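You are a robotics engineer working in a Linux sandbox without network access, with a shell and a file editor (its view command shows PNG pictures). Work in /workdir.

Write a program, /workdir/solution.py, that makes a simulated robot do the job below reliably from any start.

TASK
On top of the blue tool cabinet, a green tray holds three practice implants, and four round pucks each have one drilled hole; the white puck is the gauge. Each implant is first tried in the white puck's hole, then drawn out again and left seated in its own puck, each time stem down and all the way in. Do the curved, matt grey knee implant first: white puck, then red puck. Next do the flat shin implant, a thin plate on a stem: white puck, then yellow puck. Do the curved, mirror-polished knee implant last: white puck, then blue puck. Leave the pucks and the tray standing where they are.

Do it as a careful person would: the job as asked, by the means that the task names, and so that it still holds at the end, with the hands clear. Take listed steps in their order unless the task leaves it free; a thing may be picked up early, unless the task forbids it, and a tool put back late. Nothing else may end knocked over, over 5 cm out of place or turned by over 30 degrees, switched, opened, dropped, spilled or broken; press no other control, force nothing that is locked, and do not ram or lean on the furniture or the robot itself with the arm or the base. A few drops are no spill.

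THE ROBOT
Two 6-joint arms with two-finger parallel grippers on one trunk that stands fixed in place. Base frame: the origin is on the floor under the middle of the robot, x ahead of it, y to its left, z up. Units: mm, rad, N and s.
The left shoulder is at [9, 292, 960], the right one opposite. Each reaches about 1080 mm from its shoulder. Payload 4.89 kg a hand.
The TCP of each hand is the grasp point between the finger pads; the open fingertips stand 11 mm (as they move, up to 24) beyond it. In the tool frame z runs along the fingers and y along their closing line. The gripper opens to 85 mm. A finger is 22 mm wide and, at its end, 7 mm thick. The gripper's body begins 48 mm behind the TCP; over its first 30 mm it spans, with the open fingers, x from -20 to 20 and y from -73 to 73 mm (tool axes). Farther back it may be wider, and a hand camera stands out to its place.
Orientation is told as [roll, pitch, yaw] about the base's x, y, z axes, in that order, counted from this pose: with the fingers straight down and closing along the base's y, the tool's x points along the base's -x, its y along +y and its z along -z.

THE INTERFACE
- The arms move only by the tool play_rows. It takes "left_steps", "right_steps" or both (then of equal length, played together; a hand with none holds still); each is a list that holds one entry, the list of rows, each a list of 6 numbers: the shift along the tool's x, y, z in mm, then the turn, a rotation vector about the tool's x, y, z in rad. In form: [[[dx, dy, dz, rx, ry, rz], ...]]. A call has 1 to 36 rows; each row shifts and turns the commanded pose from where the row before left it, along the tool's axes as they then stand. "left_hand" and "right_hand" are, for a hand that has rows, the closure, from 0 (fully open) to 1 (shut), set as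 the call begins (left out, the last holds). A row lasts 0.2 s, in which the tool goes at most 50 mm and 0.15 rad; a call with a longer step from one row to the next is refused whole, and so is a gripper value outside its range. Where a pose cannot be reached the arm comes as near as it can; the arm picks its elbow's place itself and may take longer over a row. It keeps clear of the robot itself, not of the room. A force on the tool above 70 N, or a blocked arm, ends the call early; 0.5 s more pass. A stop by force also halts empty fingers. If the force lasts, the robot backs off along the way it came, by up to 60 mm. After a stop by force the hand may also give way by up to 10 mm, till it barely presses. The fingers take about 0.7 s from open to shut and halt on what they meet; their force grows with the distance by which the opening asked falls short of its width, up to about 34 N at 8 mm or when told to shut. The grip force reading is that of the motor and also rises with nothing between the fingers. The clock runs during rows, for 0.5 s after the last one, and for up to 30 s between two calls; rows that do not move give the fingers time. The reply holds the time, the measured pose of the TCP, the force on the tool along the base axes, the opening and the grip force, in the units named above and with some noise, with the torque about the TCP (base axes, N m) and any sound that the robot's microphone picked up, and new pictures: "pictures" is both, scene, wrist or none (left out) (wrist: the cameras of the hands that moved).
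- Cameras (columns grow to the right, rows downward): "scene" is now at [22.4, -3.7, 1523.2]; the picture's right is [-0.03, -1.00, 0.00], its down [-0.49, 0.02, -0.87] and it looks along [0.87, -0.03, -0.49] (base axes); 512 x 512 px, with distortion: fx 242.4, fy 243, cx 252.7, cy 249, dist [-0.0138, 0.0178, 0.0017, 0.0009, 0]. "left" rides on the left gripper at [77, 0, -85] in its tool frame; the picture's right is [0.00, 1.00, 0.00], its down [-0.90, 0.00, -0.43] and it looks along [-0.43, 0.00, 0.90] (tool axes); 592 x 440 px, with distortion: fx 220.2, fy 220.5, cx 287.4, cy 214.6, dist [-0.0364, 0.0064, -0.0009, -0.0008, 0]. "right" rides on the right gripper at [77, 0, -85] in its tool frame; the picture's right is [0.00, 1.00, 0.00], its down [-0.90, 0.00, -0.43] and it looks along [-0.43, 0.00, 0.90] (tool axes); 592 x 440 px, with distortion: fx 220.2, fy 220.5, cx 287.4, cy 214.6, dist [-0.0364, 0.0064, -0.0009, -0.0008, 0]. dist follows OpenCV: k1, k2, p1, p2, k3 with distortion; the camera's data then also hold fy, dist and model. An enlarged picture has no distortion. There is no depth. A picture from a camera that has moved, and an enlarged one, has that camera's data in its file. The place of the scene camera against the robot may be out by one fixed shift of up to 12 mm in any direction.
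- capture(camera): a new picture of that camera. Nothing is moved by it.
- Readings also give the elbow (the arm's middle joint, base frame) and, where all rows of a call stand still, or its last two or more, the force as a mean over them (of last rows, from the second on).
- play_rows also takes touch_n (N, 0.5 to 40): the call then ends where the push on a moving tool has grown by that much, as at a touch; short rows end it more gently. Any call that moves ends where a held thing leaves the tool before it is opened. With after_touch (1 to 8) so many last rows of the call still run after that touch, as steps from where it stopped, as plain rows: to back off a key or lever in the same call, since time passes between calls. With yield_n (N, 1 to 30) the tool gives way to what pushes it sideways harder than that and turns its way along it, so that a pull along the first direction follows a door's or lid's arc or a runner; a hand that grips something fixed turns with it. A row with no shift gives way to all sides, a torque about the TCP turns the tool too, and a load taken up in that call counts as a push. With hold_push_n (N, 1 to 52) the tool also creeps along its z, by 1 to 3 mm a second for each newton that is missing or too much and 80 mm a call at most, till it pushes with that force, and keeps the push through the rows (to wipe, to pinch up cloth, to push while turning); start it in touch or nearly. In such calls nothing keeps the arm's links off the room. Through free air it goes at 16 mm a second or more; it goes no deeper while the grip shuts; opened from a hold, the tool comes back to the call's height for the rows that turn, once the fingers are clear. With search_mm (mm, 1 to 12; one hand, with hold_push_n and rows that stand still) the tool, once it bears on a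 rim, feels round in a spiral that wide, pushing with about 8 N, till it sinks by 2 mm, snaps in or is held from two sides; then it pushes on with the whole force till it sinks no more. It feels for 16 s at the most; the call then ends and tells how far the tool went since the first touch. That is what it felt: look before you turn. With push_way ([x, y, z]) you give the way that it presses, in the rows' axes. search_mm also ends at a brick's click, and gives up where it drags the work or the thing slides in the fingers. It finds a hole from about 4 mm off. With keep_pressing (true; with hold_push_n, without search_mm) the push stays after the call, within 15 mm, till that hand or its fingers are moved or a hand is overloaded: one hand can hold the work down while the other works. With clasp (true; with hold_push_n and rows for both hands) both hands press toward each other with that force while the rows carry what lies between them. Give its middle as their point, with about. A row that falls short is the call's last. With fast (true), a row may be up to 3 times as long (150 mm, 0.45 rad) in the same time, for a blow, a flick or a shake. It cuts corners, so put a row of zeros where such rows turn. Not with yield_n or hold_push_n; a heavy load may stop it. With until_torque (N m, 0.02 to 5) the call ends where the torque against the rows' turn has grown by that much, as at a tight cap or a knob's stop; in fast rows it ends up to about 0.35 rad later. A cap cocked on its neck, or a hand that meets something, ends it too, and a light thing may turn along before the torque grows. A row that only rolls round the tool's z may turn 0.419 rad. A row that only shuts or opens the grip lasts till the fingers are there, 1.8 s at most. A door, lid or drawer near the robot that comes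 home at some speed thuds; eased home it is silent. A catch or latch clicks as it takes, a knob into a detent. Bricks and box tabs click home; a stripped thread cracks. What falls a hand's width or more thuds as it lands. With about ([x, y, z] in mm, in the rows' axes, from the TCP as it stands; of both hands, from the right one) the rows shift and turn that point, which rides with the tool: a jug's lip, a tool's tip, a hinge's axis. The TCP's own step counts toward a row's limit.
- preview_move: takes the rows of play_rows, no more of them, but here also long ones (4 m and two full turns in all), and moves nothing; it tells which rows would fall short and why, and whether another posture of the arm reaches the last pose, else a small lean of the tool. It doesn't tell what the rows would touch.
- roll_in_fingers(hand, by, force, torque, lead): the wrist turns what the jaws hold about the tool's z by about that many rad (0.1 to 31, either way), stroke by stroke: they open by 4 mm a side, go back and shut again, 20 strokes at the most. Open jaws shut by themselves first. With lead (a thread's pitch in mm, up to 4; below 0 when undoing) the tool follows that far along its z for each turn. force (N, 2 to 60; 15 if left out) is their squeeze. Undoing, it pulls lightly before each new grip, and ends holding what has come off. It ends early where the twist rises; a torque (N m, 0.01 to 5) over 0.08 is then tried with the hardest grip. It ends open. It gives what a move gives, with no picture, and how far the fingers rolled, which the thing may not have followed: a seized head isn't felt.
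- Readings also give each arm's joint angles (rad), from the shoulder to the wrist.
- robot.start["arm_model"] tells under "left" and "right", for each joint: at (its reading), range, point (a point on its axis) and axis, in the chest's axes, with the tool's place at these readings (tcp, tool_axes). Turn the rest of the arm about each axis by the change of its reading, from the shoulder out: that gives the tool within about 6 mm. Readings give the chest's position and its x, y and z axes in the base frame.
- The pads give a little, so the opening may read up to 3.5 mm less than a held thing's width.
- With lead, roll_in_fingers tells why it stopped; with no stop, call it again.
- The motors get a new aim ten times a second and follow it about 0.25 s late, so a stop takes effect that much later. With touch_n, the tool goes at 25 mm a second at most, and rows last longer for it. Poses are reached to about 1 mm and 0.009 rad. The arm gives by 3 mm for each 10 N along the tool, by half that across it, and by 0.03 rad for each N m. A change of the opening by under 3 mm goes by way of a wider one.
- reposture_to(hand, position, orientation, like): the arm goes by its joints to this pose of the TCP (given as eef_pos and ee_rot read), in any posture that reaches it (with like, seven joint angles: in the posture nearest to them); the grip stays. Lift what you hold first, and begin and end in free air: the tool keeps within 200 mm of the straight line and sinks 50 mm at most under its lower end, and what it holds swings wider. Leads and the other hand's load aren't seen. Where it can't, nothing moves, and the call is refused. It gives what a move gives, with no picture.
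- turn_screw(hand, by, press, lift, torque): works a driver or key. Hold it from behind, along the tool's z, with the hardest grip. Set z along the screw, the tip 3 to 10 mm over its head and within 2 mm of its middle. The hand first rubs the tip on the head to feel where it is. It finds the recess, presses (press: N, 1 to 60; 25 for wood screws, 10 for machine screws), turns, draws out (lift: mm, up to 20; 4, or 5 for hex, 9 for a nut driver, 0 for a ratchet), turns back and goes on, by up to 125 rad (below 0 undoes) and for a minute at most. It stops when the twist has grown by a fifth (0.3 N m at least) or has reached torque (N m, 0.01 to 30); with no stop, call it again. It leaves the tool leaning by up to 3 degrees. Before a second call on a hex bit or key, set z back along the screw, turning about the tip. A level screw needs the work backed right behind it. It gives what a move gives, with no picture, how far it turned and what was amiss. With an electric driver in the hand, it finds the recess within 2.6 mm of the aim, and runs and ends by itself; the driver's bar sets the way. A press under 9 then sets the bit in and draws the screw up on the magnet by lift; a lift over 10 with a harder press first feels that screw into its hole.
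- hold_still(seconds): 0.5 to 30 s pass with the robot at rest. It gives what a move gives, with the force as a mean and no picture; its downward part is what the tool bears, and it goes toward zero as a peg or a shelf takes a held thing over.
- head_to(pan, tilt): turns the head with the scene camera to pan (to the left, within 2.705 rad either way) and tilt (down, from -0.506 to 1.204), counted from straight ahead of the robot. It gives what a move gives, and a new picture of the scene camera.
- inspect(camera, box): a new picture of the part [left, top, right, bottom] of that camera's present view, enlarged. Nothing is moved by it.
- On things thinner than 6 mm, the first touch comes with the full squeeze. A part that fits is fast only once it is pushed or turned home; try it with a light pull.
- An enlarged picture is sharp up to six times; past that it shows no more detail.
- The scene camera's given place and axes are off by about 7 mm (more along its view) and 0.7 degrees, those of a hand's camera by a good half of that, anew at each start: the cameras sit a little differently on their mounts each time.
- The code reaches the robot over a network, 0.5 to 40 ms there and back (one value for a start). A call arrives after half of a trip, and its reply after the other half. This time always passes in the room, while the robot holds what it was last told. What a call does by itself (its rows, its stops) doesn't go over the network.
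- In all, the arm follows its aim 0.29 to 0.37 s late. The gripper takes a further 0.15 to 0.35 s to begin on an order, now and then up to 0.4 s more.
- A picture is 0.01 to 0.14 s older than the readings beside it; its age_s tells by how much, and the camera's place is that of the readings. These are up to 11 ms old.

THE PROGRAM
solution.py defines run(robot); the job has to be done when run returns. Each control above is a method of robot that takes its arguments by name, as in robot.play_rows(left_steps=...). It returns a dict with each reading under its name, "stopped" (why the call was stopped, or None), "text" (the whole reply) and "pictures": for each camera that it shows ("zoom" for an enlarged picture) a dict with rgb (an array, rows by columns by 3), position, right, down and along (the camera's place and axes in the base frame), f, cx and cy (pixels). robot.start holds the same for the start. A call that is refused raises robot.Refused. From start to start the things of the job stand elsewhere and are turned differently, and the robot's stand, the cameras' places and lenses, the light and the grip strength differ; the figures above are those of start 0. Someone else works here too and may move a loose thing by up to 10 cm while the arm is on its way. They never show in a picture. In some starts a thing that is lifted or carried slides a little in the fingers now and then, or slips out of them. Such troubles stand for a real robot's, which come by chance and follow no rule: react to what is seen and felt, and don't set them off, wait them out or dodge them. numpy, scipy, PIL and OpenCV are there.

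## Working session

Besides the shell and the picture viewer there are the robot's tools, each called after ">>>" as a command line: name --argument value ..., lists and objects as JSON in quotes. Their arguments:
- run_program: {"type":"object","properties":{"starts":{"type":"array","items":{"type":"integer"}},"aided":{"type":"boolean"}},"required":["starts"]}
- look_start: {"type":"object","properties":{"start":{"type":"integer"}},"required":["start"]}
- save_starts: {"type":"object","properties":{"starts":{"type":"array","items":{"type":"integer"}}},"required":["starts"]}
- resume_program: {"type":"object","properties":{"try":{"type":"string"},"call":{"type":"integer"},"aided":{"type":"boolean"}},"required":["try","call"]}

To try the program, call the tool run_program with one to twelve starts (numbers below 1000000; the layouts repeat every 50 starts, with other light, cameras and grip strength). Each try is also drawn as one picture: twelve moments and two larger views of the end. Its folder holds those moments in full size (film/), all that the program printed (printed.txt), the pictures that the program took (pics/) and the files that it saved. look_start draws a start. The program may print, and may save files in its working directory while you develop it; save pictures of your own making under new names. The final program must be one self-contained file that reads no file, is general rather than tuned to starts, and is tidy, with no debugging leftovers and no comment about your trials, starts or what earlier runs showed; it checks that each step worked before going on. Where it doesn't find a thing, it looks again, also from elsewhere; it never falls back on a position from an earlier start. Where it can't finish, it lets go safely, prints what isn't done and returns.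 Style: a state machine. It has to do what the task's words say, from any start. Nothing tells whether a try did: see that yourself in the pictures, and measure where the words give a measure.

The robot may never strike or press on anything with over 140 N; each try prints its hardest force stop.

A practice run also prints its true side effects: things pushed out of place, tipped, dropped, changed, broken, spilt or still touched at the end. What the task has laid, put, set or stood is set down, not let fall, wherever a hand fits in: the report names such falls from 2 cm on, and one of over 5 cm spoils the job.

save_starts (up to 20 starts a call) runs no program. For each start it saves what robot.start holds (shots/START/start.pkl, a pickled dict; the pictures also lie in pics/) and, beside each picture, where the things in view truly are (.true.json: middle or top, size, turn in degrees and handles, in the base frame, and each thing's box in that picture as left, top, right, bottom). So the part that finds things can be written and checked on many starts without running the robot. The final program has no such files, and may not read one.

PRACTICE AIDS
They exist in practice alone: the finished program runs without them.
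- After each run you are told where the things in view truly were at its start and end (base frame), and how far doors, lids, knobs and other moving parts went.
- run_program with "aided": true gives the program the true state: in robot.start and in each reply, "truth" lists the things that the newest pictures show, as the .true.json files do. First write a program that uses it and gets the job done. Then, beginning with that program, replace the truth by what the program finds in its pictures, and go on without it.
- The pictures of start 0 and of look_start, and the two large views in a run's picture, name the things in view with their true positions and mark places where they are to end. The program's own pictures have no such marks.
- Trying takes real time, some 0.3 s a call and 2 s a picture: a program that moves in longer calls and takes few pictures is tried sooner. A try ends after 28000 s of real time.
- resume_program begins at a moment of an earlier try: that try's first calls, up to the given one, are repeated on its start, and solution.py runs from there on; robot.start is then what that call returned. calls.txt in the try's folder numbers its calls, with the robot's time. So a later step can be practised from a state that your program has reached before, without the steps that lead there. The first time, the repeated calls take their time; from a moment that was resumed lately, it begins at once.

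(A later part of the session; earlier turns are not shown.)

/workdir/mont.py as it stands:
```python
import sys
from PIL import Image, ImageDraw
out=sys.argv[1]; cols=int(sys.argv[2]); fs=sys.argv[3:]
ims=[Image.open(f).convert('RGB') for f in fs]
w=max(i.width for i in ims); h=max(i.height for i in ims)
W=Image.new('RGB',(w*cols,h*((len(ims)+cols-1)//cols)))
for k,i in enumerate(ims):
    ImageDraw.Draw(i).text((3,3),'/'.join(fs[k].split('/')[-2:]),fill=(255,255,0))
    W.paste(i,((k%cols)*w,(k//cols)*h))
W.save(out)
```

>>> run_program --starts '[308,326,313,323,325,304,311,318]'

```text
start 308: the program ran to its end; ended at 476 s after 270 calls; force stops 0; side effects: none; picture: runs/025_start308/film.png
truly, at the start (base frame, mm): matt knee implant middle [635.0, -235.0, 1007.0], turned 90.0 degrees; white puck socket top [611.0, 154.0, 980.0], turned -141.0 degrees; red puck socket top [877.0, -170.0, 980.0], turned 90.0 degrees; flat shin implant middle [721.0, -150.0, 994.0], turned 90.0 degrees; yellow puck socket top [870.0, 19.0, 980.0], turned -86.0 degrees; polished knee implant middle [635.0, -65.0, 1007.0], turned 90.0 degrees; blue puck socket top [747.0, 241.0, 980.0], turned -97.0 degrees; carrier puck middle [611.0, 154.0, 983.0], turned -141.0 degrees; socket tray middle [677.0, -150.0, 977.0], turned 90.0 degrees; carrier puck middle [747.0, 241.0, 983.0], turned -97.0 degrees; top tool cabinet drawer middle [610.0, 0.0, 863.0], slid to 0.0 (shut 0.0, open 375.0)
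truly, at the end (base frame, mm): matt knee implant middle [876.0, -170.0, 1019.0], turned -70.0 degrees; white puck socket top [603.0, 151.0, 980.0], turned -142.0 degrees; red puck socket top [877.0, -170.0, 980.0], turned 90.0 degrees; flat shin implant middle [873.0, 9.0, 1006.0], turned 41.0 degrees; yellow puck socket top [872.0, 11.0, 980.0], turned -90.0 degrees; polished knee implant middle [747.0, 240.0, 1019.0], turned 50.0 degrees; blue puck socket top [747.0, 241.0, 980.0], turned -97.0 degrees; big spanner middle [480.0, -590.0, 885.0], turned -178.0 degrees
truly, parts that move: top tool cabinet drawer slides from 0 (shut) to 375 (open) mm: 0 at the start, 0 to 0 on the way, 0 at the end; second tool cabinet drawer slides from 0 (shut) to 375 (open) mm: 0 at the start, 0 to 0 on the way, 0 at the end; third tool cabinet drawer slides from 0 (shut) to 375 (open) mm: 0 at the start, 0 to 0 on the way, 0 at the end; second socket switch turns from -7 (shut) to 7 (open) degrees: 7 at the start, 7 to 7 on the way, 7 at the end; socket switch turns from -7 (shut) to 7 (open) degrees: -7 at the start, -7 to -7 on the way, -7 at the end
carry: test drop
The matt knee is seated in the white puck.
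The matt knee is seated in the red puck.
The shin is seated in the white puck.
The shin is seated in the yellow puck.
The polished knee is seated in the white puck.
carry: test drop
The polished knee is seated in the blue puck.

start 326: the program ran to its end; ended at 568 s after 324 calls; force stops 0; side effects: none; picture: runs/025_start326/film.png
truly, at the start (base frame, mm): matt knee implant middle [628.0, -235.0, 1007.0], turned 90.0 degrees; white puck socket top [549.0, 136.0, 980.0], turned 72.0 degrees; red puck socket top [853.0, -206.0, 980.0], turned -118.0 degrees; flat shin implant middle [714.0, -150.0, 994.0], turned 90.0 degrees; yellow puck socket top [855.0, 21.0, 980.0], turned -59.0 degrees; polished knee implant middle [628.0, -65.0, 1007.0], turned 90.0 degrees; blue puck socket top [742.0, 213.0, 980.0], turned 97.0 degrees; carrier puck middle [549.0, 136.0, 983.0], turned 72.0 degrees; socket tray middle [670.0, -150.0, 977.0], turned 90.0 degrees
truly, at the end (base frame, mm): matt knee implant middle [854.0, -207.0, 1019.0], turned 90.0 degrees; white puck socket top [549.0, 136.0, 980.0], turned 72.0 degrees; red puck socket top [853.0, -206.0, 980.0], turned -118.0 degrees; flat shin implant middle [855.0, 21.0, 1006.0], turned 32.0 degrees; yellow puck socket top [855.0, 21.0, 980.0], turned -59.0 degrees; polished knee implant middle [742.0, 212.0, 1019.0], turned -170.0 degrees; blue puck socket top [742.0, 213.0, 980.0], turned 97.0 degrees; big spanner middle [480.0, -590.0, 885.0], turned -178.0 degrees
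truly, parts that move: top tool cabinet drawer slides from 0 (shut) to 375 (open) mm: 0 at the start, 0 to 0 on the way, 0 at the end; second tool cabinet drawer slides from 0 (shut) to 375 (open) mm: 0 at the start, 0 to 0 on the way, 0 at the end; third tool cabinet drawer slides from 0 (shut) to 375 (open) mm: 0 at the start, 0 to 0 on the way, 0 at the end; socket switch turns from -7 (shut) to 7 (open) degrees: -7 at the start, -7 to -7 on the way, -7 at the end; second socket switch turns from -7 (shut) to 7 (open) degrees: 7 at the start, 7 to 7 on the way, 7 at the end
carry: test drop
The matt knee is seated in the white puck.
lift: the matt knee has left the fingers
The matt knee is seated in the red puck.
The shin is seated in the white puck.
The shin is seated in the yellow puck.
The polished knee is seated in the white puck.
carry: test drop
lift: the polished knee has left the fingers
The polished knee is seated in the blue puck.

start 313: the program ran to its end; ended at 566 s after 325 calls; force stops 0; side effects: none; picture: runs/025_start313/film.png
truly, at the start (base frame, mm): matt knee implant middle [548.0, -235.0, 1007.0], turned 90.0 degrees; white puck socket top [591.0, 125.0, 980.0], turned -107.0 degrees; red puck socket top [798.0, -140.0, 980.0], turned 121.0 degrees; flat shin implant middle [634.0, -150.0, 994.0], turned 90.0 degrees; yellow puck socket top [762.0, 37.0, 980.0], turned -44.0 degrees; polished knee implant middle [548.0, -65.0, 1007.0], turned 90.0 degrees; blue puck socket top [665.0, 258.0, 980.0], turned -72.0 degrees; carrier puck middle [591.0, 125.0, 983.0], turned -107.0 degrees; socket tray middle [590.0, -150.0, 977.0], turned 90.0 degrees; carrier puck middle [665.0, 258.0, 983.0], turned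 -72.0 degrees; carrier puck middle [798.0, -140.0, 983.0], turned 121.0 degrees; socket switch middle [936.0, -385.0, 1217.0], turned to -7.0 degrees (shut -7.0, open 7.0); second socket switch middle [936.0, -414.0, 1217.0], turned to 7.0 degrees (shut -7.0, open 7.0); carrier puck middle [762.0, 37.0, 983.0], turned -44.0 degrees; top tool cabinet drawer middle [610.0, 0.0, 863.0], slid to 0.0 (shut 0.0, open 375.0); big spanner middle [480.0, -590.0, 885.0], turned -178.0 degrees
truly, at the end (base frame, mm): matt knee implant middle [799.0, -139.0, 1019.0], turned 150.0 degrees; white puck socket top [588.0, 137.0, 980.0], turned -109.0 degrees; red puck socket top [798.0, -140.0, 980.0], turned 121.0 degrees; flat shin implant middle [763.0, 37.0, 1006.0], turned 109.0 degrees; yellow puck socket top [762.0, 37.0, 980.0], turned -44.0 degrees; polished knee implant middle [664.0, 259.0, 1019.0], turned -119.0 degrees; blue puck socket top [665.0, 259.0, 980.0], turned -72.0 degrees; big spanner middle [480.0, -590.0, 885.0], turned -178.0 degrees
truly, parts that move: socket switch turns from -7 (shut) to 7 (open) degrees: -7 at the start, -7 to -7 on the way, -7 at the end; second socket switch turns from -7 (shut) to 7 (open) degrees: 7 at the start, 7 to 7 on the way, 7 at the end; top tool cabinet drawer slides from 0 (shut) to 375 (open) mm: 0 at the start, 0 to 0 on the way, 0 at the end; second tool cabinet drawer slides from 0 (shut) to 375 (open) mm: 0 at the start, 0 to 0 on the way, 0 at the end; third tool cabinet drawer slides from 0 (shut) to 375 (open) mm: 0 at the start, 0 to 0 on the way, 0 at the end
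The matt knee is seated in the white puck.
carry: test drop
The matt knee is seated in the red puck.
The shin is seated in the white puck.
carry: test drop
The shin is seated in the yellow puck.
carry: test drop
The polished knee is seated in the white puck.
The polished knee is seated in the blue puck.

start 323: the program ran to its end; ended at 678 s after 362 calls; force stops 0; side effects: none; picture: runs/025_start323/film.png
truly, at the start (base frame, mm): matt knee implant middle [645.0, -235.0, 1007.0], turned 90.0 degrees; white puck socket top [643.0, 134.0, 980.0], turned 75.0 degrees; red puck socket top [885.0, -203.0, 980.0], turned -43.0 degrees; flat shin implant middle [731.0, -150.0, 994.0], turned 90.0 degrees; yellow puck socket top [881.0, -6.0, 980.0], turned -97.0 degrees; polished knee implant middle [645.0, -65.0, 1007.0], turned 90.0 degrees; blue puck socket top [857.0, 253.0, 980.0], turned 13.0 degrees; carrier puck middle [643.0, 134.0, 983.0], turned 75.0 degrees; socket tray middle [687.0, -150.0, 977.0], turned 90.0 degrees; top tool cabinet drawer middle [610.0, 0.0, 863.0], slid to 0.0 (shut 0.0, open 375.0)
truly, at the end (base frame, mm): matt knee implant middle [885.0, -203.0, 1019.0], turned -160.0 degrees; white puck socket top [643.0, 131.0, 980.0], turned 72.0 degrees; red puck socket top [885.0, -203.0, 980.0], turned -43.0 degrees; flat shin implant middle [881.0, -5.0, 1006.0], turned -128.0 degrees; yellow puck socket top [881.0, -6.0, 980.0], turned -97.0 degrees; polished knee implant middle [886.0, 269.0, 1019.0], turned 62.0 degrees; blue puck socket top [885.0, 268.0, 980.0], turned 15.0 degrees; big spanner middle [480.0, -590.0, 885.0], turned -178.0 degrees
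truly, parts that move: top tool cabinet drawer slides from 0 (shut) to 375 (open) mm: 0 at the start, 0 to 0 on the way, 0 at the end; socket switch turns from -7 (shut) to 7 (open) degrees: -7 at the start, -7 to -7 on the way, -7 at the end; second socket switch turns from -7 (shut) to 7 (open) degrees: 7 at the start, 7 to 7 on the way, 7 at the end; second tool cabinet drawer slides from 0 (shut) to 375 (open) mm: 0 at the start, 0 to 0 on the way, 0 at the end; third tool cabinet drawer slides from 0 (shut) to 375 (open) mm: 0 at the start, 0 to 0 on the way, 0 at the end
calibrate: the views of the white puck disagree
carry: test drop
The matt knee is seated in the white puck.
The matt knee is seated in the red puck.
The shin is seated in the white puck.
carry: test drop
approach: the shin is not where it was
lift: the shin has left the fingers
The shin is seated in the yellow puck.
carry: test drop
The polished knee is seated in the white puck.
The polished knee is seated in the blue puck.

start 325: the program ran to its end; ended at 716 s after 393 calls; force stops 0; side effects: none; picture: runs/025_start325/film.png
truly, at the start (base frame, mm): matt knee implant middle [578.0, -318.0, 1007.0], turned 90.0 degrees; white puck socket top [608.0, 80.0, 980.0], turned -39.0 degrees; red puck socket top [839.0, -198.0, 980.0], turned -2.0 degrees; flat shin implant middle [664.0, -233.0, 994.0], turned 90.0 degrees; yellow puck socket top [810.0, -53.0, 980.0], turned 90.0 degrees; polished knee implant middle [578.0, -148.0, 1007.0], turned 90.0 degrees; blue puck socket top [767.0, 117.0, 980.0], turned 39.0 degrees; carrier puck middle [608.0, 80.0, 983.0], turned -39.0 degrees; socket tray middle [620.0, -233.0, 977.0], turned 90.0 degrees;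 top tool cabinet drawer middle [610.0, -50.0, 863.0], slid to 0.0 (shut 0.0, open 375.0)
truly, at the end (base frame, mm): matt knee implant middle [841.0, -196.0, 1019.0], turned 100.0 degrees; white puck socket top [608.0, 80.0, 980.0], turned -39.0 degrees; red puck socket top [842.0, -195.0, 980.0], turned 2.0 degrees; flat shin implant middle [811.0, -55.0, 1006.0], turned 41.0 degrees; yellow puck socket top [810.0, -53.0, 980.0], turned 90.0 degrees; polished knee implant middle [771.0, 115.0, 1019.0], turned 10.0 degrees; blue puck socket top [770.0, 116.0, 980.0], turned 39.0 degrees
truly, parts that move: top tool cabinet drawer slides from 0 (shut) to 375 (open) mm: 0 at the start, 0 to 0 on the way, 0 at the end; second tool cabinet drawer slides from 0 (shut) to 375 (open) mm: 0 at the start, 0 to 0 on the way, 0 at the end; third tool cabinet drawer slides from 0 (shut) to 375 (open) mm: 0 at the start, 0 to 0 on the way, 0 at the end; socket switch turns from -7 (shut) to 7 (open) degrees: -7 at the start, -7 to -7 on the way, -7 at the end; second socket switch turns from -7 (shut) to 7 (open) degrees: 7 at the start, 7 to 7 on the way, 7 at the end
carry: test drop
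The matt knee is seated in the white puck.
The matt knee is seated in the red puck.
The shin is seated in the white puck.
The shin is seated in the yellow puck.
lift: the polished knee has left the fingers
carry: the polished knee has left the fingers
The polished knee is seated in the white puck.
carry: test drop
lay_down: the polished knee has left the fingers
The polished knee is seated in the blue puck.

start 304: the program ran to its end; ended at 810 s after 424 calls; force stops 0; side effects: none; picture: runs/025_start304/film.png
truly, at the start (base frame, mm): matt knee implant middle [528.0, -317.0, 1007.0], turned 90.0 degrees; white puck socket top [588.0, 39.0, 980.0], turned 101.0 degrees; red puck socket top [739.0, -275.0, 980.0], turned -1.0 degrees; flat shin implant middle [614.0, -232.0, 994.0], turned 90.0 degrees; yellow puck socket top [726.0, -43.0, 980.0], turned 76.0 degrees; polished knee implant middle [528.0, -147.0, 1007.0], turned 90.0 degrees; blue puck socket top [631.0, 178.0, 980.0], turned 10.0 degrees; socket tray middle [570.0, -232.0, 977.0], turned 90.0 degrees; carrier puck middle [588.0, 39.0, 983.0], turned 101.0 degrees; carrier puck middle [631.0, 178.0, 983.0], turned 10.0 degrees; carrier puck middle [739.0, -275.0, 983.0], turned -1.0 degrees; top tool cabinet drawer middle [560.0, -50.0, 863.0], slid to 0.0 (shut 0.0, open 375.0); carrier puck middle [726.0, -43.0, 983.0], turned 76.0 degrees; socket switch middle [886.0, -435.0, 1217.0], turned to -7.0 degrees (shut -7.0, open 7.0)
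truly, at the end (base frame, mm): matt knee implant middle [739.0, -274.0, 1019.0], turned -179.0 degrees; white puck socket top [584.0, 39.0, 980.0], turned 102.0 degrees; red puck socket top [739.0, -275.0, 980.0], turned -1.0 degrees; flat shin implant middle [764.0, 104.0, 974.0], turned 45.0 degrees; yellow puck socket top [728.0, -39.0, 980.0], turned 75.0 degrees; polished knee implant middle [527.0, -147.0, 1007.0], turned 90.0 degrees; blue puck socket top [631.0, 178.0, 980.0], turned 10.0 degrees; big spanner middle [430.0, -640.0, 885.0], turned -178.0 degrees
truly, parts that move: top tool cabinet drawer slides from 0 (shut) to 375 (open) mm: 0 at the start, 0 to 0 on the way, 0 at the end; socket switch turns from -7 (shut) to 7 (open) degrees: -7 at the start, -7 to -7 on the way, -7 at the end; second tool cabinet drawer slides from 0 (shut) to 375 (open) mm: 0 at the start, 0 to 0 on the way, 0 at the end; second socket switch turns from -7 (shut) to 7 (open) degrees: 7 at the start, 7 to 7 on the way, 7 at the end; third tool cabinet drawer slides from 0 (shut) to 375 (open) mm: 0 at the start, 0 to 0 on the way, 0 at the end
The matt knee is seated in the white puck.
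carry: test drop
The matt knee is seated in the red puck.
The shin is seated in the white puck.
carry: test drop
lay_down: the shin has left the fingers
lay_down: the shin has left the fingers
lay_down: the shin has left the fingers
Not done: the shin into the yellow puck.
Not done: the polished knee into the white puck.
Not done: the polished knee into the blue puck.

start 311: the program ran to its end; ended at 629 s after 373 calls; force stops 0; side effects: none; picture: runs/025_start311/film.png
truly, at the start (base frame, mm): matt knee implant middle [598.0, -285.0, 1007.0], turned 90.0 degrees; white puck socket top [609.0, 90.0, 980.0], turned 139.0 degrees; red puck socket top [852.0, -255.0, 980.0], turned -28.0 degrees; flat shin implant middle [684.0, -200.0, 994.0], turned 90.0 degrees; yellow puck socket top [811.0, -36.0, 980.0], turned 132.0 degrees; polished knee implant middle [598.0, -115.0, 1007.0], turned 90.0 degrees; blue puck socket top [790.0, 180.0, 980.0], turned 90.0 degrees; socket tray middle [640.0, -200.0, 977.0], turned 90.0 degrees; carrier puck middle [609.0, 90.0, 983.0], turned 139.0 degrees; carrier puck middle [852.0, -255.0, 983.0], turned -28.0 degrees; top tool cabinet drawer middle [660.0, -50.0, 863.0], slid to 0.0 (shut 0.0, open 375.0); carrier puck middle [790.0, 180.0, 983.0], turned 90.0 degrees; carrier puck middle [811.0, -36.0, 983.0], turned 132.0 degrees
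truly, at the end (base frame, mm): matt knee implant middle [852.0, -256.0, 1019.0], turned -60.0 degrees; white puck socket top [608.0, 90.0, 980.0], turned 138.0 degrees; red puck socket top [852.0, -255.0, 980.0], turned -28.0 degrees; flat shin implant middle [810.0, -37.0, 1006.0], turned -39.0 degrees; yellow puck socket top [811.0, -36.0, 980.0], turned 132.0 degrees; polished knee implant middle [797.0, 192.0, 1019.0], turned 40.0 degrees; blue puck socket top [796.0, 193.0, 980.0], turned 91.0 degrees
truly, parts that move: top tool cabinet drawer slides from 0 (shut) to 375 (open) mm: 0 at the start, 0 to 0 on the way, 0 at the end; second tool cabinet drawer slides from 0 (shut) to 375 (open) mm: 0 at the start, 0 to 0 on the way, 0 at the end; socket switch turns from -7 (shut) to 7 (open) degrees: -7 at the start, -7 to -7 on the way, -7 at the end; second socket switch turns from -7 (shut) to 7 (open) degrees: 7 at the start, 7 to 7 on the way, 7 at the end; third tool cabinet drawer slides from 0 (shut) to 375 (open) mm: 0 at the start, 0 to 0 on the way, 0 at the end
carry: test drop
The matt knee is seated in the white puck.
The matt knee is seated in the red puck.
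carry: test drop
The shin is seated in the white puck.
The shin is seated in the yellow puck.
The polished knee is seated in the white puck.
carry: test drop
The polished knee is seated in the blue puck.

start 318: the program ran to its end; ended at 713 s after 357 calls; force stops 0; side effects: polished on the floor; picture: runs/025_start318/film.png
truly, at the start (base frame, mm): matt knee implant middle [555.0, -235.0, 1007.0], turned 90.0 degrees; white puck socket top [548.0, 102.0, 980.0], turned -16.0 degrees; red puck socket top [805.0, -182.0, 980.0], turned -136.0 degrees; flat shin implant middle [641.0, -150.0, 994.0], turned 90.0 degrees; yellow puck socket top [798.0, -33.0, 980.0], turned -26.0 degrees; polished knee implant middle [555.0, -65.0, 1007.0], turned 90.0 degrees; blue puck socket top [762.0, 217.0, 980.0], turned -90.0 degrees; carrier puck middle [548.0, 102.0, 983.0], turned -16.0 degrees; socket tray middle [597.0, -150.0, 977.0], turned 90.0 degrees; carrier puck middle [762.0, 217.0, 983.0], turned -90.0 degrees; top tool cabinet drawer middle [610.0, 0.0, 863.0], slid to 0.0 (shut 0.0, open 375.0)
truly, at the end (base frame, mm): matt knee implant middle [804.0, -181.0, 1019.0], turned -170.0 degrees; white puck socket top [552.0, 98.0, 980.0], turned -16.0 degrees; red puck socket top [804.0, -182.0, 980.0], turned -136.0 degrees; flat shin implant middle [799.0, -35.0, 1006.0], turned 41.0 degrees; yellow puck socket top [798.0, -33.0, 980.0], turned -26.0 degrees; polished knee implant middle [468.0, -630.0, 37.0], turned 73.0 degrees; blue puck socket top [779.0, 230.0, 980.0], turned -91.0 degrees; big spanner middle [480.0, -590.0, 885.0], turned -178.0 degrees
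truly, parts that move: top tool cabinet drawer slides from 0 (shut) to 375 (open) mm: 0 at the start, 0 to 0 on the way, -0 at the end; second tool cabinet drawer slides from 0 (shut) to 375 (open) mm: 0 at the start, 0 to 0 on the way, 0 at the end; socket switch turns from -7 (shut) to 7 (open) degrees: -7 at the start, -7 to -7 on the way, -7 at the end; second socket switch turns from -7 (shut) to 7 (open) degrees: 7 at the start, 7 to 7 on the way, 7 at the end; third tool cabinet drawer slides from 0 (shut) to 375 (open) mm: 0 at the start, 0 to 0 on the way, 0 at the end
The matt knee is seated in the white puck.
carry: test drop
The matt knee is seated in the red puck.
The shin is seated in the white puck.
The shin is seated in the yellow puck.
carry: test drop
search: the polished knee is not to be found
search: the polished knee is not to be found
Not done: the polished knee into the white puck.
Not done: the polished knee into the blue puck.
```

```bash
cd /workdir; grep -c "FAKE" runs/025_*/log.txt | tr '\n' ' '; grep "calib \|FAKE" runs/025_start323/log.txt | cut -c1-220; cat ev.py; python ev.py runs/025_start304 | cut -c1-200 | tail -75
```

```text
runs/025_start304/log.txt:1 runs/025_start308/log.txt:0 runs/025_start311/log.txt:1 runs/025_start313/log.txt:1 runs/025_start318/log.txt:1 runs/025_start323/log.txt:1 runs/025_start325/log.txt:0 runs/025_start326/log.txt:0    TEST FAKE GAUGE
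   calib left [ 673.48 -290.29  961.58] [ 1.24  0.03 -0.33] [-0.12  0.13 -0.23] [0.1, 0.12, 0.1, 0.1] [ 475. -334.] <10> <11> <12> <13>
   calib left [642.38 132.88 960.31] [-0.45 -2.03 -3.86] [ 0.08  0.02 -0.11] [0.81, 0.85, 0.82, 0.86] [ 490. -349.] <20> <21> <22> <23>
   calib right [642.55 134.23 960.33] [-0.81 -0.87  8.31] [ 0.04 -0.13 -0.07] [0.84, 0.88, 0.85, 0.89] [ 481. -340.] <27> <28> <29> <30>
# short story of a run: python ev.py RUNDIR [from_call to_call]
import sys,re,numpy as np
last={}; c=0; lo,hi=(int(sys.argv[2]),int(sys.argv[3])) if len(sys.argv)>2 else (0,9999)
for l in open(sys.argv[1]+'/log.txt'):
    l=re.sub(r'\s+',' ',l.strip()); m=re.search(r'\[call (\d+)',l); c=int(m[1]) if m else c; out=None
    m=re.match(r'refit (.*?) \[(.*?)\] (\S+)',l)
    if m and float(m[3])>0.55:
        p=np.array(m[2].split(),float)[:2]
        if m[1] in last and np.linalg.norm(p-last[m[1]])>5: out='MOVED %s %s %s'%(m[1],(p-last[m[1]]).round(),l[l.find('<'):][:6])
        last[m[1]]=p
    elif re.match(r'!!|TEST|plan|nudge|lay at|failed|stopped',l): out=re.sub(r'\[call.*','',l)
    elif l.startswith('examine') and max(map(float,re.findall(r'\] \[(.*?)\] middle',l)[0].split(',')))>0.42: out='found '+l[l.find('middle'):]
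    if out and lo<=c<=hi: print(c,out[:135])
3 TEST FAKE GAUGE
3 MOVED red puck [26.  3.] <12>
3 MOVED tray [30.  7.] <13>
3 MOVED white puck [26.  3.] <14>
3 MOVED red puck [2. 7.] <15>
3 MOVED yellow puck [26.  6.] <16>
3 MOVED blue puck [23.  1.] <23>
26 MOVED tray [-8. -5.] <28>
26 MOVED red puck [ -0. -10.] <30>
26 MOVED yellow puck [ 3. -5.] <31>
33 plan right direct [ 0.4 0. 71.3] [ 0.3 0. -0.96] 60 84 0.0 way [ 0.29 -0. -0.96]
65 plan right direct [ 0.6 0. 71.3] [ 0.43 0. -0.9 ] 60 84 0.0 way [ 0.37 0.21 -0.91]
72 TEST DROP matt knee 10 20 [ 665. -118. 1022.]
75 !! carry test drop 
75 found middle [ 711.9 -137.5 990. ] axis [ 0.98 -0.18 -0. ] y [ 0. -0. 1.] <59> <60> <61>
84 plan right lay down [ 0. 15.3 48.5] [ 0. -0.93 0.37] 57 81 1.0 way [ 0.36 -0.07 -0.93]
92 lay at [506. -76.9 990.2] [0. 1. 0.] [-0. -0. 1.]
97 found middle [507.4 -39.8 989.9] axis [-0.01 1. 0. ] y [ 0. -0. 1.] <72> <73> <74>
106 plan right direct [ 0. 14.8 50.1] [ 0. -0.56 -0.83] 57 81 1.0 way [ 0.01 -0.82 -0.57]
133 plan right direct [ 0.4 -3. 55.2] [-0. 0.43 -0.9 ] 43 67 0 way [-0.01 0.44 -0.9 ]
160 plan right direct [ 0.4 -3. 55.2] [-0. 0.43 -0.9 ] 43 67 0 way [ 0.27 0.34 -0.9 ]
167 TEST DROP shin 6 11 [ 667. -4. 1024.]
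170 !! carry test drop 
170 MOVED tray [6. 1.] <91>
170 found middle [663.9 22.9 974.6] axis [0.04 0.96 0.28] y [ 1. -0.03 -0.03] <103> <104> <105>
179 plan right lay down [ 28.2 -23.5 49.2] [-0.84 0.54 0. ] 5.5 23.5 1.5 way [ 0.52 0.22 -0.82]
186 lay at [781. 87. 965.6] [-0.67 0.67 0.33] [0.71 0.71 0. ]
186 stopped: stopped in row 1 (right hand): the held thing left the tool; the commanded pose is now the measured one [-0.4 0.9 -0.3]
190 !! lay_down the shin has left the fingers 
190 found middle [759.1 100.2 974.2] axis [-0.68 0.68 0.28] y [ 0.7 0.71 -0.04] <115> <116> <117>
200 plan left lay down [ 2.3 0. 49.9] [-0.93 -0. -0.36] 69 85.0 1.0 way [ 0.04 -0.09 -1. ]
208 lay at [781. 89. 965.6] [-0.67 0.67 0.33] [0.71 0.71 0. ]
213 found middle [764. 106.8 974. ] axis [-0.69 0.67 0.28] y [ 0.7 0.72 -0.02] <127> <128> <129>
222 plan left lay down [ 2.3 0. 49.9] [-0.93 -0. -0.36] 69 85.0 1.0 way [ 0.05 -0.08 -1. ]
230 lay at [781. 89. 965.6] [-0.67 0.67 0.33] [0.71 0.71 0. ]
235 found middle [765.3 105.9 974.1] axis [-0.67 0.68 0.28] y [ 0.7 0.71 -0.03] <139> <140> <141>
244 plan left lay down [ 2.3 0. 49.9] [-0.93 -0. -0.36] 69 85.0 1.0 way [ 0.04 -0.08 -1. ]
252 stopped: stopped in row 5 (left hand): the held thing left the tool; the commanded pose is now the measured one [ 0.3 -0.2 0.1]
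254 !! lay_down the shin has left the fingers 
254 found middle [754.9 120.9 974.3] axis [-0.4 0.88 0.27] y [ 0.91 0.42 -0.04] <150> <151> <152>
263 plan left lay down [ 2.3 0. 49.9] [-0.93 -0. -0.36] 69 85.0 1.0 way [ 0. -0.1 -0.99]
270 lay at [781. 89. 965.6] [-0.67 0.67 0.33] [0.71 0.71 0. ]
275 found middle [763.1 106.7 974.2] axis [-0.69 0.67 0.28] y [ 0.69 0.72 -0.03] <162> <163> <164>
284 plan left lay down [ 2.3 0. 49.9] [-0.93 -0. -0.36] 69 85.0 1.0 way [ 0.05 -0.08 -1. ]
292 lay at [781. 89. 965.6] [-0.67 0.67 0.33] [0.71 0.71 0. ]
297 found middle [763.7 106.6 974.1] axis [-0.68 0.67 0.28] y [ 0.7 0.72 -0.03] <174> <175> <176>
306 plan left lay down [ 2.3 0. 49.9] [-0.93 -0. -0.36] 69 85.0 1.0 way [ 0.04 -0.08 -1. ]
313 lay at [781. 89. 965.6] [-0.67 0.67 0.33] [0.71 0.71 0. ]
318 found middle [763.5 105. 974. ] axis [-0.68 0.68 0.28] y [ 0.7 0.71 -0.02] <186> <187> <188>
327 plan left lay down [ 2.3 0. 49.9] [-0.93 -0. -0.36] 69 85.0 1.0 way [ 0.05 -0.08 -1. ]
334 lay at [781. 89. 965.6] [-0.67 0.67 0.33] [0.71 0.71 0. ]
339 found middle [763. 106.3 974.1] axis [-0.67 0.69 0.28] y [ 0.71 0.71 -0.02] <198> <199> <200>
348 plan left lay down [ 2.3 0. 49.9] [-0.93 -0. -0.36] 69 85.0 1.0 way [ 0.05 -0.08 -1. ]
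355 lay at [781. 89. 965.6] [-0.67 0.67 0.33] [0.71 0.71 0. ]
360 found middle [763. 106.3 974.1] axis [-0.67 0.69 0.28] y [ 0.71 0.71 -0.03] <210> <211> <212>
369 plan left lay down [ 2.3 0. 49.9] [-0.93 -0. -0.36] 69 85.0 1.0 way [ 0.04 -0.08 -1. ]
377 lay at [781. 89. 965.6] [-0.67 0.67 0.33] [0.71 0.71 0. ]
380 !! lay_down the shin has left the fingers 
380 found middle [744.8 117.2 973.8] axis [-0.67 0.69 0.28] y [ 0.71 0.7 -0.03] <222> <223> <224>
389 plan left lay down [ 2.3 0. 49.9] [-0.93 -0. -0.36] 69 85.0 1.0 way [ 0.04 -0.08 -1. ]
396 lay at [781. 89. 965.6] [-0.67 0.67 0.33] [0.71 0.71 0. ]
401 found middle [763.4 105.6 974.1] axis [-0.68 0.67 0.28] y [ 0.7 0.72 -0.03] <234> <235> <236>
410 plan left lay down [ 2.3 0. 49.9] [-0.93 -0. -0.36] 69 85.0 1.0 way [ 0.04 -0.08 -1. ]
418 lay at [781. 89. 965.6] [-0.67 0.67 0.33] [0.71 0.71 0. ]
```

```bash
cd /workdir && grep -h "TEST DROP" runs/025_start318/log.txt; grep -h "calib " runs/02[45]_*/log.txt | sed 's/.*calib \([a-z]*\).*\(\[0[^]]*,[^]]*\]\).*/\1 \2/' | tr '\n' ';'
```

```text
   TEST DROP matt knee 4 22 [ 601.   70. 1024.]
   TEST DROP polished knee 8 11 [ 559.   64. 1023.]
left [0.82, 0.84, 0.8, 0.86];right [0.83, 0.87, 0.84, 0.87];left [0.86, 0.87, 0.87, 0.88];right [0.86, 0.87, 0.85, 0.87];left [0.86, 0.87, 0.86, 0.88];right [0.84, 0.86, 0.86, 0.87];left [0.86, 0.87, 0.87, 0.88];right [0.86, 0.87, 0.86, 0.89];left [0.83, 0.86, 0.82, 0.87];right [0.85, 0.87, 0.86, 0.88];left [0.83, 0.86, 0.82, 0.86];right [0.84, 0.85, 0.86, 0.88];left [0.82, 0.85, 0.8, 0.86];right [0.84, 0.87, 0.86, 0.88];left [0.85, 0.87, 0.85, 0.88];right [0.85, 0.87, 0.86, 0.88];left [0.86, 0.87, 0.87, 0.88];right [0.84, 0.87, 0.86, 0.88];left [0.84, 0.86, 0.81, 0.86];right [0.83, 0.85, 0.84, 0.87];left [0.84, 0.87, 0.87, 0.87];right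 [0.84, 0.86, 0.86, 0.87];left [0.1, 0.12, 0.1, 0.1];left [0.81, 0.85, 0.82, 0.86];right [0.84, 0.88, 0.85, 0.89];left [0.85, 0.86, 0.83, 0.87];right [0.83, 0.85, 0.81, 0.87];left [0.83, 0.86, 0.82, 0.87];right [0.86, 0.88, 0.87, 0.89];
```

```bash
cd /workdir && cat t_case2.py mc.py; ls runs/025_start304/case*; python mont.py pics/m1.png 3 runs/025_start304/v12[3-9]*
```

```text
from t_case import *
import glob,re,mc,builtins
mc.print=lambda *a:None
def real(run,k):
    ex=[l for l in open(f'runs/{run}/log.txt') if l.startswith('   examine')][k]; n=int(re.search(r'<(\d+)>',ex)[1])
    case=max(c for c in (int(f.split('case')[-1][:-4]) for f in glob.glob(f'runs/{run}/case*')) if c<n)
    m,a,y=(np.array(re.search(w+r' \[(.*?)\]',ex)[1].split(),float) for w in ('middle','axis',' y'))
    lay=int(run.split('start')[1])%50; job=load(run,case,lay if setup(lay) else 0,m,a,y); job.rng=np.random.default_rng(0)
    for i in job.implants.values():
        if i is not job.implant: i.holder=Job.holder_of(job,i)
    job.use_nearest(m); job.view_from(m,230,.7,1.1); return job
if __name__=='__main__':
    for run,k in (('021_start158',-1),('021_start176',0),('021_start163',-3),('021_start158',1),('019_start113',5)):
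        job=real(run,k); t=time.time(); m=job.implant.middle; print(run,m,job.implant.pose.R[:,2],drive(job,job.plan,0),len(job.steps),round(time.time()-t),flush=True)
# offline Monte Carlo of the planner with a kinematic fake robot. python mc.py SEED0 COUNT [implant]
import sys,os
src=''.join(l for f in sorted(__import__('glob').glob('/workdir/src/*.py')) for l in open(f) if not l.rstrip().endswith('  #D'))
from tl import *
open('/tmp/mc_src%d.py'%os.getpid(),'w').write(src); exec(compile(src,'/tmp/mc_src%d.py'%os.getpid(),'exec'))
for n in ('knee_solid','shin_solid','puck_solid','tray_solid','knee_grips','shin_grips'): globals()[n]=functools.cache(globals()[n])
class Fake:
    class Refused(Exception): pass
    def __init__(s,st): s.start=st; s.r={k:v for k,v in st.items() if k!='pictures'}; s.job=None; s.short=0; s.rep=0
    def put(s,side,pose,q):
        s.r[side+'_eef_pos']=pose.p; s.r[side+'_ee_rot']=Rotation.from_matrix(pose.R@TOOL_DOWN).as_euler('xyz'); s.r[side+'_joint angles']=np.insert(q,2,0)
    def play_rows(s,**k):
        side='left' if 'left_steps' in k else 'right'; arm=s.job.arms[side=='right']; pose,q=arm.aim,arm.joints; got=arm.pose
        if side+'_hand' in k: c=k[side+'_hand']; s.r[side+'_gripper_width']=(s.job.grip.width if s.job.grip else 0) if c==1 else 85*(1-c)
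        for row in k[side+'_steps'][0]:
            pose=pose@Pose(row[:3],turn(row[3:])); n=arm.chain.solve(pose,q,0.0)
            if n is None: s.short+=1; break
            q,got=n,pose
        s.put(side,got,q); return dict(s.r,stopped=None)
    def reposture_to(s,hand,position,orientation,like):
        s.rep+=1; arm=s.job.arms[hand=='right']; p=Pose(position,Rotation.from_euler('xyz',orientation).as_matrix()@TOOL_DOWN)
        s.put(hand,p,arm.chain.solve(p,np.array(like)[arm.chain.used],0)); return dict(s.r,stopped=None)
def com(solid): return np.argwhere(solid.filled).mean(0)*solid.cell+solid.low
def settle(job,imp,pose,rng,n=1500,step=1.0):
    T=job.terrain(imp); H=cv2.erode(T.tight,cv2.getStructuringElement(cv2.MORPH_ELLIPSE,(3,3))); c=com(imp.solid); P=imp.solid.skin[::3]-c
    def h(x,R): W=P@R.T+np.r_[x,0]; return np.max(H[tuple(T.cells(W).T)]-W[:,2])
    x,R=pose(c)[:2],pose.R; e=h(x,R)
    for i in range(n):
        a=step*10**rng.uniform(-1,0); x2=np.clip(x+rng.normal(0,2.5*a,2),job.top[0]+35,job.top[1]-(18,35)); R2=turn(rng.normal(0,.07*a,3))@R; e2=h(x2,R2)
        if e2<e-0.03*np.linalg.norm(x2-x)-1e-3: x,R,e=x2,R2,e2
    return Pose(np.r_[x,e]-R@c,R)
class Sim(Job):
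    def sight(s,h): return True
    def sight_held(s,e=None): return True
    def sight_resting(s): return True
    def refit(s,*a): return True
    def search(s):
        s.arm.grip(85)
        if not s.implant.holder: s.implant.pose=settle(s,s.implant,s.implant.pose,s.rng,600,.6)
        s.use_nearest(s.implant.middle)
        for slant, swing in ((0.1, 0), (0.7, -1.1), (0.7, 1.1)): s.view_from(s.implant.middle, 230, slant, swing)
        return s.plan
    def nudge(s):
        P=s.terrain(s.implant).pushes(s.arm,s.implant)
        try: Job.nudge(s)
        except Hindered:
            if P: a,b=P[0]; s.implant.pose=s.implant.pose.shifted(unit(b.p-a.p)*30)
            raise
    def holder_of(s,i): return i.holder
    def insert(s):
        s.go(s.tool_at(0)); return s.release
Arm.close_up=lambda *a:None
def setup(start):
    st=pickle.load(open(f'/workdir/shots/{start}/start.pkl','rb')); rb=Fake(st); job=rb.job=Sim(rb); T={}
    for c in ('scene','left','right'):
        for t in json.load(open(f'/workdir/shots/{start}/pics/000_{c}.true.json'))['things']: T[t['name']]=t
    try:
        for c,p in job.pucks.items(): p.pose=upright(T[c+' puck socket']['top']).at_height(960)
        job.tray.pose=upright(T['socket tray']['centre']).at_height(960)
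        for n,k in (('matt knee','matt knee implant'),('shin','flat shin implant'),('polished knee','polished knee implant')):
            job.implants[n].pose=upright(T[k]['centre']).at_height(968); job.implants[n].holder=job.tray
    except KeyError: return None
    tops=[ColourMap(mkview(st['pictures'][c],Pose()),960).cabinet() for c in ('left','right')]; job.top=np.mean([t for t in tops if t is not None],0)
    for a in job.arms:
        a.pose=a.aim=a.chain.forward(a.joints)[0]; rb.put(a.side,a.pose,a.joints)
    for a in job.arms: job.use(a)
    job.park(); return job
def drive(job,state,until):
    trace=[]
    while state and len(job.steps)>until and state not in (job.finish,job.tidy):
        name=state.__name__
        try:
            state=state()
            if name=='plan' and state==job.approach: trace.append('%s%s%g'%(job.arm.side[0],'' if job.straight_in else '-lay',job.grip.width))
            if name=='carry' and state==job.lay_down: trace.append('carry>lay')
        except Hindered as e:
            trace.append('!'+name+':'+str(e)[:22])
            if sum(t[0]=='!' for t in trace)>3 or name=='plan': break
            state=job.after_trouble(state,e)
        if len(trace)>9: break
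    return trace
def case(seed,which=None):
    rng=np.random.default_rng(seed); job=None
    while not job: start=int(rng.integers(30)); job=setup(start)
    job.rng=rng; leg=int(rng.integers(6)) if which is None else 2*which+int(rng.integers(2))
    for n,c in STEPS[:leg]: i=job.implants[n]; i.holder=job.pucks[c]; i.pose=upright(i.holder.pose(PUCK_HOLES[0]),rng.uniform(-1,1))
    job.steps=list(STEPS[leg:]); imp=job.implant=job.implants[STEPS[leg][0]]; a=imp.pose.p; b=job.pucks[STEPS[leg][1]].pose.p
    at=a+(b-a)*np.clip(rng.uniform(-.3,1.3),0,1)+rng.normal(0,[25,70][rng.integers(2)],3); at=at+turn(UP*rng.normal(0,.7))@X*rng.uniform(0,150)*rng.integers(2); at[:2]=np.clip(at[:2],job.top[0]+45,job.top[1]-(22,45))
    R=Rotation.random(random_state=seed).as_matrix(); imp.holder=None
    imp.pose=settle(job,imp,Pose(at-R@imp.solid.centre,R),rng,int(rng.choice([500,1500]))); return job,start,leg
if __name__=='__main__':
    import builtins; out=builtins.print; print=lambda *a:None
    if sys.argv[1]=='nominal':
        for s in range(30):
            job=setup(s)
            if job: t=time.time(); tr=drive(job,job.plan,0); job.park(); out(s,len(job.steps),tr,job.robot.short,job.robot.rep,round(time.time()-t),flush=True)
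    else:
      for seed in range(int(sys.argv[1]),int(sys.argv[1])+int(sys.argv[2])):
        job,start,leg=case(seed,int(sys.argv[3]) if len(sys.argv)>3 else None); imp=job.implant; m,ax,y=imp.middle,imp.pose.R[:,2],imp.pose.R[:,1]; t=time.time()
        job.use_nearest(m); job.view_from(m,230,.7,1.1); tr=drive(job,job.plan,5-leg)
        out(seed,'OK ' if len(job.steps)<=5-leg else 'BAD','s%d'%start,imp.name[:4],leg,m.round(),'az %.2f yz %.2f'%(ax[2],y[2]),' '.join(tr),'short',job.robot.short,job.robot.rep,'%.0fs'%(time.time()-t),flush=True)
runs/025_start304/case052.pkl
runs/025_start304/case068.pkl
runs/025_start304/case096.pkl
runs/025_start304/case114.pkl
runs/025_start304/case126.pkl
runs/025_start304/case138.pkl
runs/025_start304/case149.pkl
runs/025_start304/case161.pkl
runs/025_start304/case173.pkl
runs/025_start304/case185.pkl
runs/025_start304/case197.pkl
runs/025_start304/case209.pkl
runs/025_start304/case221.pkl
runs/025_start304/case233.pkl
```

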